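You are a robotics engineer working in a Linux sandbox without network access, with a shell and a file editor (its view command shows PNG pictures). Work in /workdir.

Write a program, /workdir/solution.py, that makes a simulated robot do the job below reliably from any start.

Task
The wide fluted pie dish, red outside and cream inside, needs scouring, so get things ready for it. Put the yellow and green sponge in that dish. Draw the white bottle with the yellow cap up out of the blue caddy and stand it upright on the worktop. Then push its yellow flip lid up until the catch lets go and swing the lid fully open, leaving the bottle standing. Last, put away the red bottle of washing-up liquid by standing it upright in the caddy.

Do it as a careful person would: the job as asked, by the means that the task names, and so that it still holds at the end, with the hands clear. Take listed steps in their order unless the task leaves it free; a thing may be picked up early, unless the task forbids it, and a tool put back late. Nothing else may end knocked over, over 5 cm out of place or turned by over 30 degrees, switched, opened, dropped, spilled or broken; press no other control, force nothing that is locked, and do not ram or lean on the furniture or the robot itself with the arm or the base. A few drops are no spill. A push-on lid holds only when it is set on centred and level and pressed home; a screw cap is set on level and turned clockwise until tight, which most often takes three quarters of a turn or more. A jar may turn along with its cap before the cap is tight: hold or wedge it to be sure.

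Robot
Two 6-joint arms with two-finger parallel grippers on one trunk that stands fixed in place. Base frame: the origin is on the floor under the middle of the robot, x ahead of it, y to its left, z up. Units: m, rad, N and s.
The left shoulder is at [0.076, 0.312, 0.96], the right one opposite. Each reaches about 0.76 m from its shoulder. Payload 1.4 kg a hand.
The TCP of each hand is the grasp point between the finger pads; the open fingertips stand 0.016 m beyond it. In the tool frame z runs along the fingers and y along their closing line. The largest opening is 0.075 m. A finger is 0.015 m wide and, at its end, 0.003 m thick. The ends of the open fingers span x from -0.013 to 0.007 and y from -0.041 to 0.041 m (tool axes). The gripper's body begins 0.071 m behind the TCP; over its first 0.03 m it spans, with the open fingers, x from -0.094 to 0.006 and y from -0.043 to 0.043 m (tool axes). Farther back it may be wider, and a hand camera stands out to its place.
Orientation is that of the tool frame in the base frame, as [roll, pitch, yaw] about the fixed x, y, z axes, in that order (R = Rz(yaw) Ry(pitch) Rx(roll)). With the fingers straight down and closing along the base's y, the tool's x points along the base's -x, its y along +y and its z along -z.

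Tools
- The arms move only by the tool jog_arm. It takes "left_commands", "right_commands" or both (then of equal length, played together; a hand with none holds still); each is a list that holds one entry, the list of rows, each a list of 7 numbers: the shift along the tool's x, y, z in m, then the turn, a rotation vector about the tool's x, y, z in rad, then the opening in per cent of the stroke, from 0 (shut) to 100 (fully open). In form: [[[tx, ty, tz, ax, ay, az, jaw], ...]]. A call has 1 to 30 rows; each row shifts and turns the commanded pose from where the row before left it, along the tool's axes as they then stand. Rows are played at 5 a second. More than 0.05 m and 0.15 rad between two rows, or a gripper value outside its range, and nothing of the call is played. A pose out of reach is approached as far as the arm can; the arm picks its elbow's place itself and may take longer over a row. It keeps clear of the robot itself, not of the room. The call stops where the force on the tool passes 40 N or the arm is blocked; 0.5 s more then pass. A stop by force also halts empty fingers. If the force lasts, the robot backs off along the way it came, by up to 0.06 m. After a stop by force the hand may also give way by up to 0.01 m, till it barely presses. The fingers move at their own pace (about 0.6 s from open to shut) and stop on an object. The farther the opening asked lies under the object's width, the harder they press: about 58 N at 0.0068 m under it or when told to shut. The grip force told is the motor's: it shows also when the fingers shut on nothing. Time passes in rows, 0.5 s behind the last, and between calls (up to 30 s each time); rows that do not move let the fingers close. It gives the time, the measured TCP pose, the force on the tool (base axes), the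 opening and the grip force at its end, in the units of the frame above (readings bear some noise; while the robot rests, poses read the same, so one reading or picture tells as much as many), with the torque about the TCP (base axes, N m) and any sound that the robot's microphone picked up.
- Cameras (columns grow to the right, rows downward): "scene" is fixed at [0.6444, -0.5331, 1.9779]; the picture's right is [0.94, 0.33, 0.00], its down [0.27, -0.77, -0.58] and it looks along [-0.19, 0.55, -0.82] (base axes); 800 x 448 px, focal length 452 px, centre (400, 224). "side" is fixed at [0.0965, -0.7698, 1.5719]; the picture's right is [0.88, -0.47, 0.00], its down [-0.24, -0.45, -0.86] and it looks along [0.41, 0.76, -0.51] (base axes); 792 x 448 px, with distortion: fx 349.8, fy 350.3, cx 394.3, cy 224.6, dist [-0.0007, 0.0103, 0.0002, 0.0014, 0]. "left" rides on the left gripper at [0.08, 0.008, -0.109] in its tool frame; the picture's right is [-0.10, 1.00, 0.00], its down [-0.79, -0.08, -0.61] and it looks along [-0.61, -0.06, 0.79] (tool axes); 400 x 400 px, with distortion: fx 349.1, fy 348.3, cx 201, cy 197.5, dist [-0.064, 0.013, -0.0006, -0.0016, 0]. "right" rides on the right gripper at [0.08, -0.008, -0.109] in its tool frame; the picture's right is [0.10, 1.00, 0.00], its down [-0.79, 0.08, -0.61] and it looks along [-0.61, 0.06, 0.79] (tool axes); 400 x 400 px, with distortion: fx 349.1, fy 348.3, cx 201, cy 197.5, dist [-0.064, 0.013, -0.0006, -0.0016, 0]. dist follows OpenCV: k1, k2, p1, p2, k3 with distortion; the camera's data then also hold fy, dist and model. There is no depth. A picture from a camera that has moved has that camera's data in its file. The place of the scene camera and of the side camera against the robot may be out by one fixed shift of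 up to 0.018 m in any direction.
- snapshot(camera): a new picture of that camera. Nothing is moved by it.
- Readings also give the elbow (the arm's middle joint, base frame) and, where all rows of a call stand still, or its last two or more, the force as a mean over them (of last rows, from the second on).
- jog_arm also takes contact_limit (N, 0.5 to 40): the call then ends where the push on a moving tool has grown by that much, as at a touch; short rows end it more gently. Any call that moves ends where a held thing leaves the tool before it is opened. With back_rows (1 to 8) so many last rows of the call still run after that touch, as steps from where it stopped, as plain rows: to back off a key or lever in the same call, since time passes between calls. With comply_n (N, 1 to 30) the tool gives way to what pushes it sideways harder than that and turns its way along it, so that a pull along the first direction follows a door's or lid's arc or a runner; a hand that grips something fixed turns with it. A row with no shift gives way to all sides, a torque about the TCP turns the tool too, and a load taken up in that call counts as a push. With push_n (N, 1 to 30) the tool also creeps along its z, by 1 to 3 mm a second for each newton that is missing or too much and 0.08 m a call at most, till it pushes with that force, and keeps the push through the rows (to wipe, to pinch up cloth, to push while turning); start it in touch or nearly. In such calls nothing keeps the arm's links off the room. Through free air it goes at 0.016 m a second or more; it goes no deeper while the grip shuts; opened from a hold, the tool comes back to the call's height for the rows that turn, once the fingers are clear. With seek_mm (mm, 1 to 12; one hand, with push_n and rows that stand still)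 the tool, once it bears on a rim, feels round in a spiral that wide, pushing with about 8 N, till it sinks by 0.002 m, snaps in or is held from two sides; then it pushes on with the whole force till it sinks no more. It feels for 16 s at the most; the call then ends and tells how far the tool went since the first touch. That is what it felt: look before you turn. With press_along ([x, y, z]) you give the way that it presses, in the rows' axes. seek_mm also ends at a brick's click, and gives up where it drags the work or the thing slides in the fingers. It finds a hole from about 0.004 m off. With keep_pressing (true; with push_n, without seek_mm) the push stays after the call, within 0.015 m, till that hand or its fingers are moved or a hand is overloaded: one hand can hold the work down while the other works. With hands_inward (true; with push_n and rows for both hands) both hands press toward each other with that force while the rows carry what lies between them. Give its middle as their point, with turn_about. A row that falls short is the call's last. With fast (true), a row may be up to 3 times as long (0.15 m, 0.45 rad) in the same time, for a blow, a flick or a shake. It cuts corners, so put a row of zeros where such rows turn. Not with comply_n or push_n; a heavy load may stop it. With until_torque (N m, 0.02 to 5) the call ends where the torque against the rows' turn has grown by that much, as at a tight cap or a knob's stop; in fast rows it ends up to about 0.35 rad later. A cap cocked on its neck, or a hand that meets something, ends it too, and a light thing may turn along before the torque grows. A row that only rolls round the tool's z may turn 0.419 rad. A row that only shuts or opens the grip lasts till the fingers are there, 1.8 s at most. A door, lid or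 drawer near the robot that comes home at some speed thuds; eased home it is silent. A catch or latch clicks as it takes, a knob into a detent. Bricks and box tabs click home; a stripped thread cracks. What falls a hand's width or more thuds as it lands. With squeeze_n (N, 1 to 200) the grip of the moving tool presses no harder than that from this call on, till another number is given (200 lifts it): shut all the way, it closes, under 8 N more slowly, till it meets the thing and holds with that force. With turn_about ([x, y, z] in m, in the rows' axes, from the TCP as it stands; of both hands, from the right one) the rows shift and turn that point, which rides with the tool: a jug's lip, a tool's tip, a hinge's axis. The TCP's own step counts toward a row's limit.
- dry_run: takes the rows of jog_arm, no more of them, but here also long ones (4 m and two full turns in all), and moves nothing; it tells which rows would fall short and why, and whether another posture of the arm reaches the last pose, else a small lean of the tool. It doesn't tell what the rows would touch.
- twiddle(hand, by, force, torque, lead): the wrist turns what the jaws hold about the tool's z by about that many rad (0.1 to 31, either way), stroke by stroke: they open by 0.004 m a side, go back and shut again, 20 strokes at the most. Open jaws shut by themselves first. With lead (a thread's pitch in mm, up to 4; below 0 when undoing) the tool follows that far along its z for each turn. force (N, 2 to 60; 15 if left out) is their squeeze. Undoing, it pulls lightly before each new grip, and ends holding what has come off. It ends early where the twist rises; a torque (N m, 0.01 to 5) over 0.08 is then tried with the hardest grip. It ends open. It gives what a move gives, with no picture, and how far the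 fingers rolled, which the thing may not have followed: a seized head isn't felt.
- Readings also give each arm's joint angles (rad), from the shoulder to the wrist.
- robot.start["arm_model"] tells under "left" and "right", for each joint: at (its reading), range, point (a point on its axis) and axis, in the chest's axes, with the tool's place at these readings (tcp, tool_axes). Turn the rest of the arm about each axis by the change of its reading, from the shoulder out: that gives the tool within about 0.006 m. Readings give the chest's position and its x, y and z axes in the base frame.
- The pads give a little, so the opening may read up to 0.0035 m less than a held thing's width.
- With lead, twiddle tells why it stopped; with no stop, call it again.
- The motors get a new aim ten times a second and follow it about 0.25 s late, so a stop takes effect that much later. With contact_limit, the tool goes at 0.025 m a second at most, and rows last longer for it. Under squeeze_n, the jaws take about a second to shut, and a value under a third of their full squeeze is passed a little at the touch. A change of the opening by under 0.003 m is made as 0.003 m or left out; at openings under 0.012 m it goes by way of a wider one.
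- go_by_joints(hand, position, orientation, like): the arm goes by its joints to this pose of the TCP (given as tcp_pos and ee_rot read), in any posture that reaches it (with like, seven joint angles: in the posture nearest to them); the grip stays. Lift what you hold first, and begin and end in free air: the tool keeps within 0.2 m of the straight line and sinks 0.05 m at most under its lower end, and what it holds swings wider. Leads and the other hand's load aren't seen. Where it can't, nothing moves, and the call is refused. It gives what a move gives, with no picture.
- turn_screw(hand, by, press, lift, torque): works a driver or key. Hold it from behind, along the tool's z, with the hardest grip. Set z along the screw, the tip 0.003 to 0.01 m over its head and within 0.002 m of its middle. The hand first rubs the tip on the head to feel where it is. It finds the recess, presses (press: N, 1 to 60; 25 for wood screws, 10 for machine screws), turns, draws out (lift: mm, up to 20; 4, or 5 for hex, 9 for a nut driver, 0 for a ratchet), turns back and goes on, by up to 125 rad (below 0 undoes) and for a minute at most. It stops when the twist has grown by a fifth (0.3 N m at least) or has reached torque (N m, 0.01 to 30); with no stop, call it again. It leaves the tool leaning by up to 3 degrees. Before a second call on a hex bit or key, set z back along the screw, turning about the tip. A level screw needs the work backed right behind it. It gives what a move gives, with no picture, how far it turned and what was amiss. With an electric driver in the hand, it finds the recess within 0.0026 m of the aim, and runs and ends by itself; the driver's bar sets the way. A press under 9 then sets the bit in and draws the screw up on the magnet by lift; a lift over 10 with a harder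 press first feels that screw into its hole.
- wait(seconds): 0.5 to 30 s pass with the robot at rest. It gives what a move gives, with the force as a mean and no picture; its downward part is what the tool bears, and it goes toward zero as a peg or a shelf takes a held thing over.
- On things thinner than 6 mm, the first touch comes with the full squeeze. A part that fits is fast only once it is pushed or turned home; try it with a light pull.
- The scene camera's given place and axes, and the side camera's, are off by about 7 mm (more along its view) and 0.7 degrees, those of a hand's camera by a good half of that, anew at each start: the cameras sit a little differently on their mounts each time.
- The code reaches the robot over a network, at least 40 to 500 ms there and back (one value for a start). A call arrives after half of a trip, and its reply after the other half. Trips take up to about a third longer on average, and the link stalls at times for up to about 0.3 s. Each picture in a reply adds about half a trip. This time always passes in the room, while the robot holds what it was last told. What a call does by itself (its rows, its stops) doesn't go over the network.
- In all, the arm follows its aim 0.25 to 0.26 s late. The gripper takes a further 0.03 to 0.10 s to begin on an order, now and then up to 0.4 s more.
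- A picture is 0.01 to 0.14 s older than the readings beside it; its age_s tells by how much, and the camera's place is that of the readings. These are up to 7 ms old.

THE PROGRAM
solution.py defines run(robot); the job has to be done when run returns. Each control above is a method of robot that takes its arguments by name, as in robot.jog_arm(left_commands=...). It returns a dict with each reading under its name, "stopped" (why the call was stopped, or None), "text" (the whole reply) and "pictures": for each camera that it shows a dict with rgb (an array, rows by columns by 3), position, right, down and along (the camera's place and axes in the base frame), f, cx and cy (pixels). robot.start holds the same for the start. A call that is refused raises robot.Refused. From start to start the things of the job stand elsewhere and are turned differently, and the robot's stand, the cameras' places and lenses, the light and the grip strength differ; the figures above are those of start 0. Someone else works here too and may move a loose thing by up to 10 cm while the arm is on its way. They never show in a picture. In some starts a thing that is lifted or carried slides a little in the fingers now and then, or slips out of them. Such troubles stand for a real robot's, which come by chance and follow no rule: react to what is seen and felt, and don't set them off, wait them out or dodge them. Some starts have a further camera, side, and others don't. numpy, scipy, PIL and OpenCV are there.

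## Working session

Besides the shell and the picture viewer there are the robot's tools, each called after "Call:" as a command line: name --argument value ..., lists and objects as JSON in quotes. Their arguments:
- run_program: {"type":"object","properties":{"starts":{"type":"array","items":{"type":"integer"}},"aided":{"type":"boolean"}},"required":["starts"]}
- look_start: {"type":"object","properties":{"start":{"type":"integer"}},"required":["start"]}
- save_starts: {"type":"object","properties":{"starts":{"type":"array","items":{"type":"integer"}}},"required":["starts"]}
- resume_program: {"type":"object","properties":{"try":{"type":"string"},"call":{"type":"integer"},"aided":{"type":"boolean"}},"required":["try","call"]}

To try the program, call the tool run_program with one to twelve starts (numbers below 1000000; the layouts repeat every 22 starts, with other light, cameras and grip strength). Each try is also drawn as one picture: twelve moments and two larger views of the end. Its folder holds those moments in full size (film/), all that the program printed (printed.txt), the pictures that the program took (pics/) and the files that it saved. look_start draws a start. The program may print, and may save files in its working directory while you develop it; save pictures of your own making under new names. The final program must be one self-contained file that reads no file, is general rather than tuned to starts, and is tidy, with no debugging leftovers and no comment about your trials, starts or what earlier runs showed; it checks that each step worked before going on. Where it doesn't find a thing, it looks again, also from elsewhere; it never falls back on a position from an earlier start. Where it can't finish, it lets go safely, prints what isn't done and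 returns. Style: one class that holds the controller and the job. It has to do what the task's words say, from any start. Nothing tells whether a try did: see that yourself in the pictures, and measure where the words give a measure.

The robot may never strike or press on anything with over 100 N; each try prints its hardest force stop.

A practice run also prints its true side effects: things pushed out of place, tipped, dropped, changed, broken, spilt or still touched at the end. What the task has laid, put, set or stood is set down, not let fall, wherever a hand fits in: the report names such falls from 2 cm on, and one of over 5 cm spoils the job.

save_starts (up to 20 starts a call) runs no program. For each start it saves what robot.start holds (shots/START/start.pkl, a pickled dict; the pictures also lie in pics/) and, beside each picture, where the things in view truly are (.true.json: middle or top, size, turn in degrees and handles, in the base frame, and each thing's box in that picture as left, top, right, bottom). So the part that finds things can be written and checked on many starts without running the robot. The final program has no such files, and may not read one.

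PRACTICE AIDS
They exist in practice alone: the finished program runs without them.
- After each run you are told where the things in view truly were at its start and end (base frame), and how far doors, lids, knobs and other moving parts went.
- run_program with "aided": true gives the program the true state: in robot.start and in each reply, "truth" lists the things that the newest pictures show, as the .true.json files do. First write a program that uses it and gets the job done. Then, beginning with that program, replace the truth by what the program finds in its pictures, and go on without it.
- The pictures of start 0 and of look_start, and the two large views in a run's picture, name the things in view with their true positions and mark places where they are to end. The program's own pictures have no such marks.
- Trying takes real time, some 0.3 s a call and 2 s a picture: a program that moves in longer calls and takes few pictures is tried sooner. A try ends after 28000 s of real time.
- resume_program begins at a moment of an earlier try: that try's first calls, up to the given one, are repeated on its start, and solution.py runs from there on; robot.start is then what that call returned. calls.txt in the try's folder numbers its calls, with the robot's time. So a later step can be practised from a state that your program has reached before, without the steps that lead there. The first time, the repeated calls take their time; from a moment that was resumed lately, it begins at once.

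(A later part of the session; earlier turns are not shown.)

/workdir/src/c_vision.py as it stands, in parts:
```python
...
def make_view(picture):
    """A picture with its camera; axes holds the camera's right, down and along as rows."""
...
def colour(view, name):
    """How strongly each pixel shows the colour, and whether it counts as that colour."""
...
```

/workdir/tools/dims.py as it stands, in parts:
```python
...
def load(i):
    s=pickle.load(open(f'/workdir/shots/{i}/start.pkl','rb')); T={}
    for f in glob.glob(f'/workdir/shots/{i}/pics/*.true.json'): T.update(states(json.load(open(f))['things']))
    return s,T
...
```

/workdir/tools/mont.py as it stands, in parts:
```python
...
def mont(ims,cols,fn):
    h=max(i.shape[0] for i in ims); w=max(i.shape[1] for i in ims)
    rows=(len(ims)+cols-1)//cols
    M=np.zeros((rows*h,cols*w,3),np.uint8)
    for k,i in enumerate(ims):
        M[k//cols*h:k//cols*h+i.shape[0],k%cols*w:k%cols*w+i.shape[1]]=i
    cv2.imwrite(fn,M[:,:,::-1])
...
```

```bash
cd /workdir && cat > tools/s2.py <<'E'
from dims import *
ims=[]
for i,c in[(3,'side'),(6,'side'),(21,'side'),(34,'scene'),(36,'scene'),(16,'scene')]:
    s,T=load(i); v=make_view(s['pictures'][c]); im=v.rgb.clip(0,255).astype(np.uint8).copy()
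    for n,col in(('yellow',(255,0,255)),('green',(0,255,255))):
        m=colour(v,n)[1].astype(np.uint8); cs,_=cv2.findContours(m,cv2.RETR_LIST,cv2.CHAIN_APPROX_NONE); cv2.drawContours(im,cs,-1,col,1)
    ims.append(im)
mont(ims,2,'view/p.png')
E
python3 tools/s2.py
```

```text
(no output)
```

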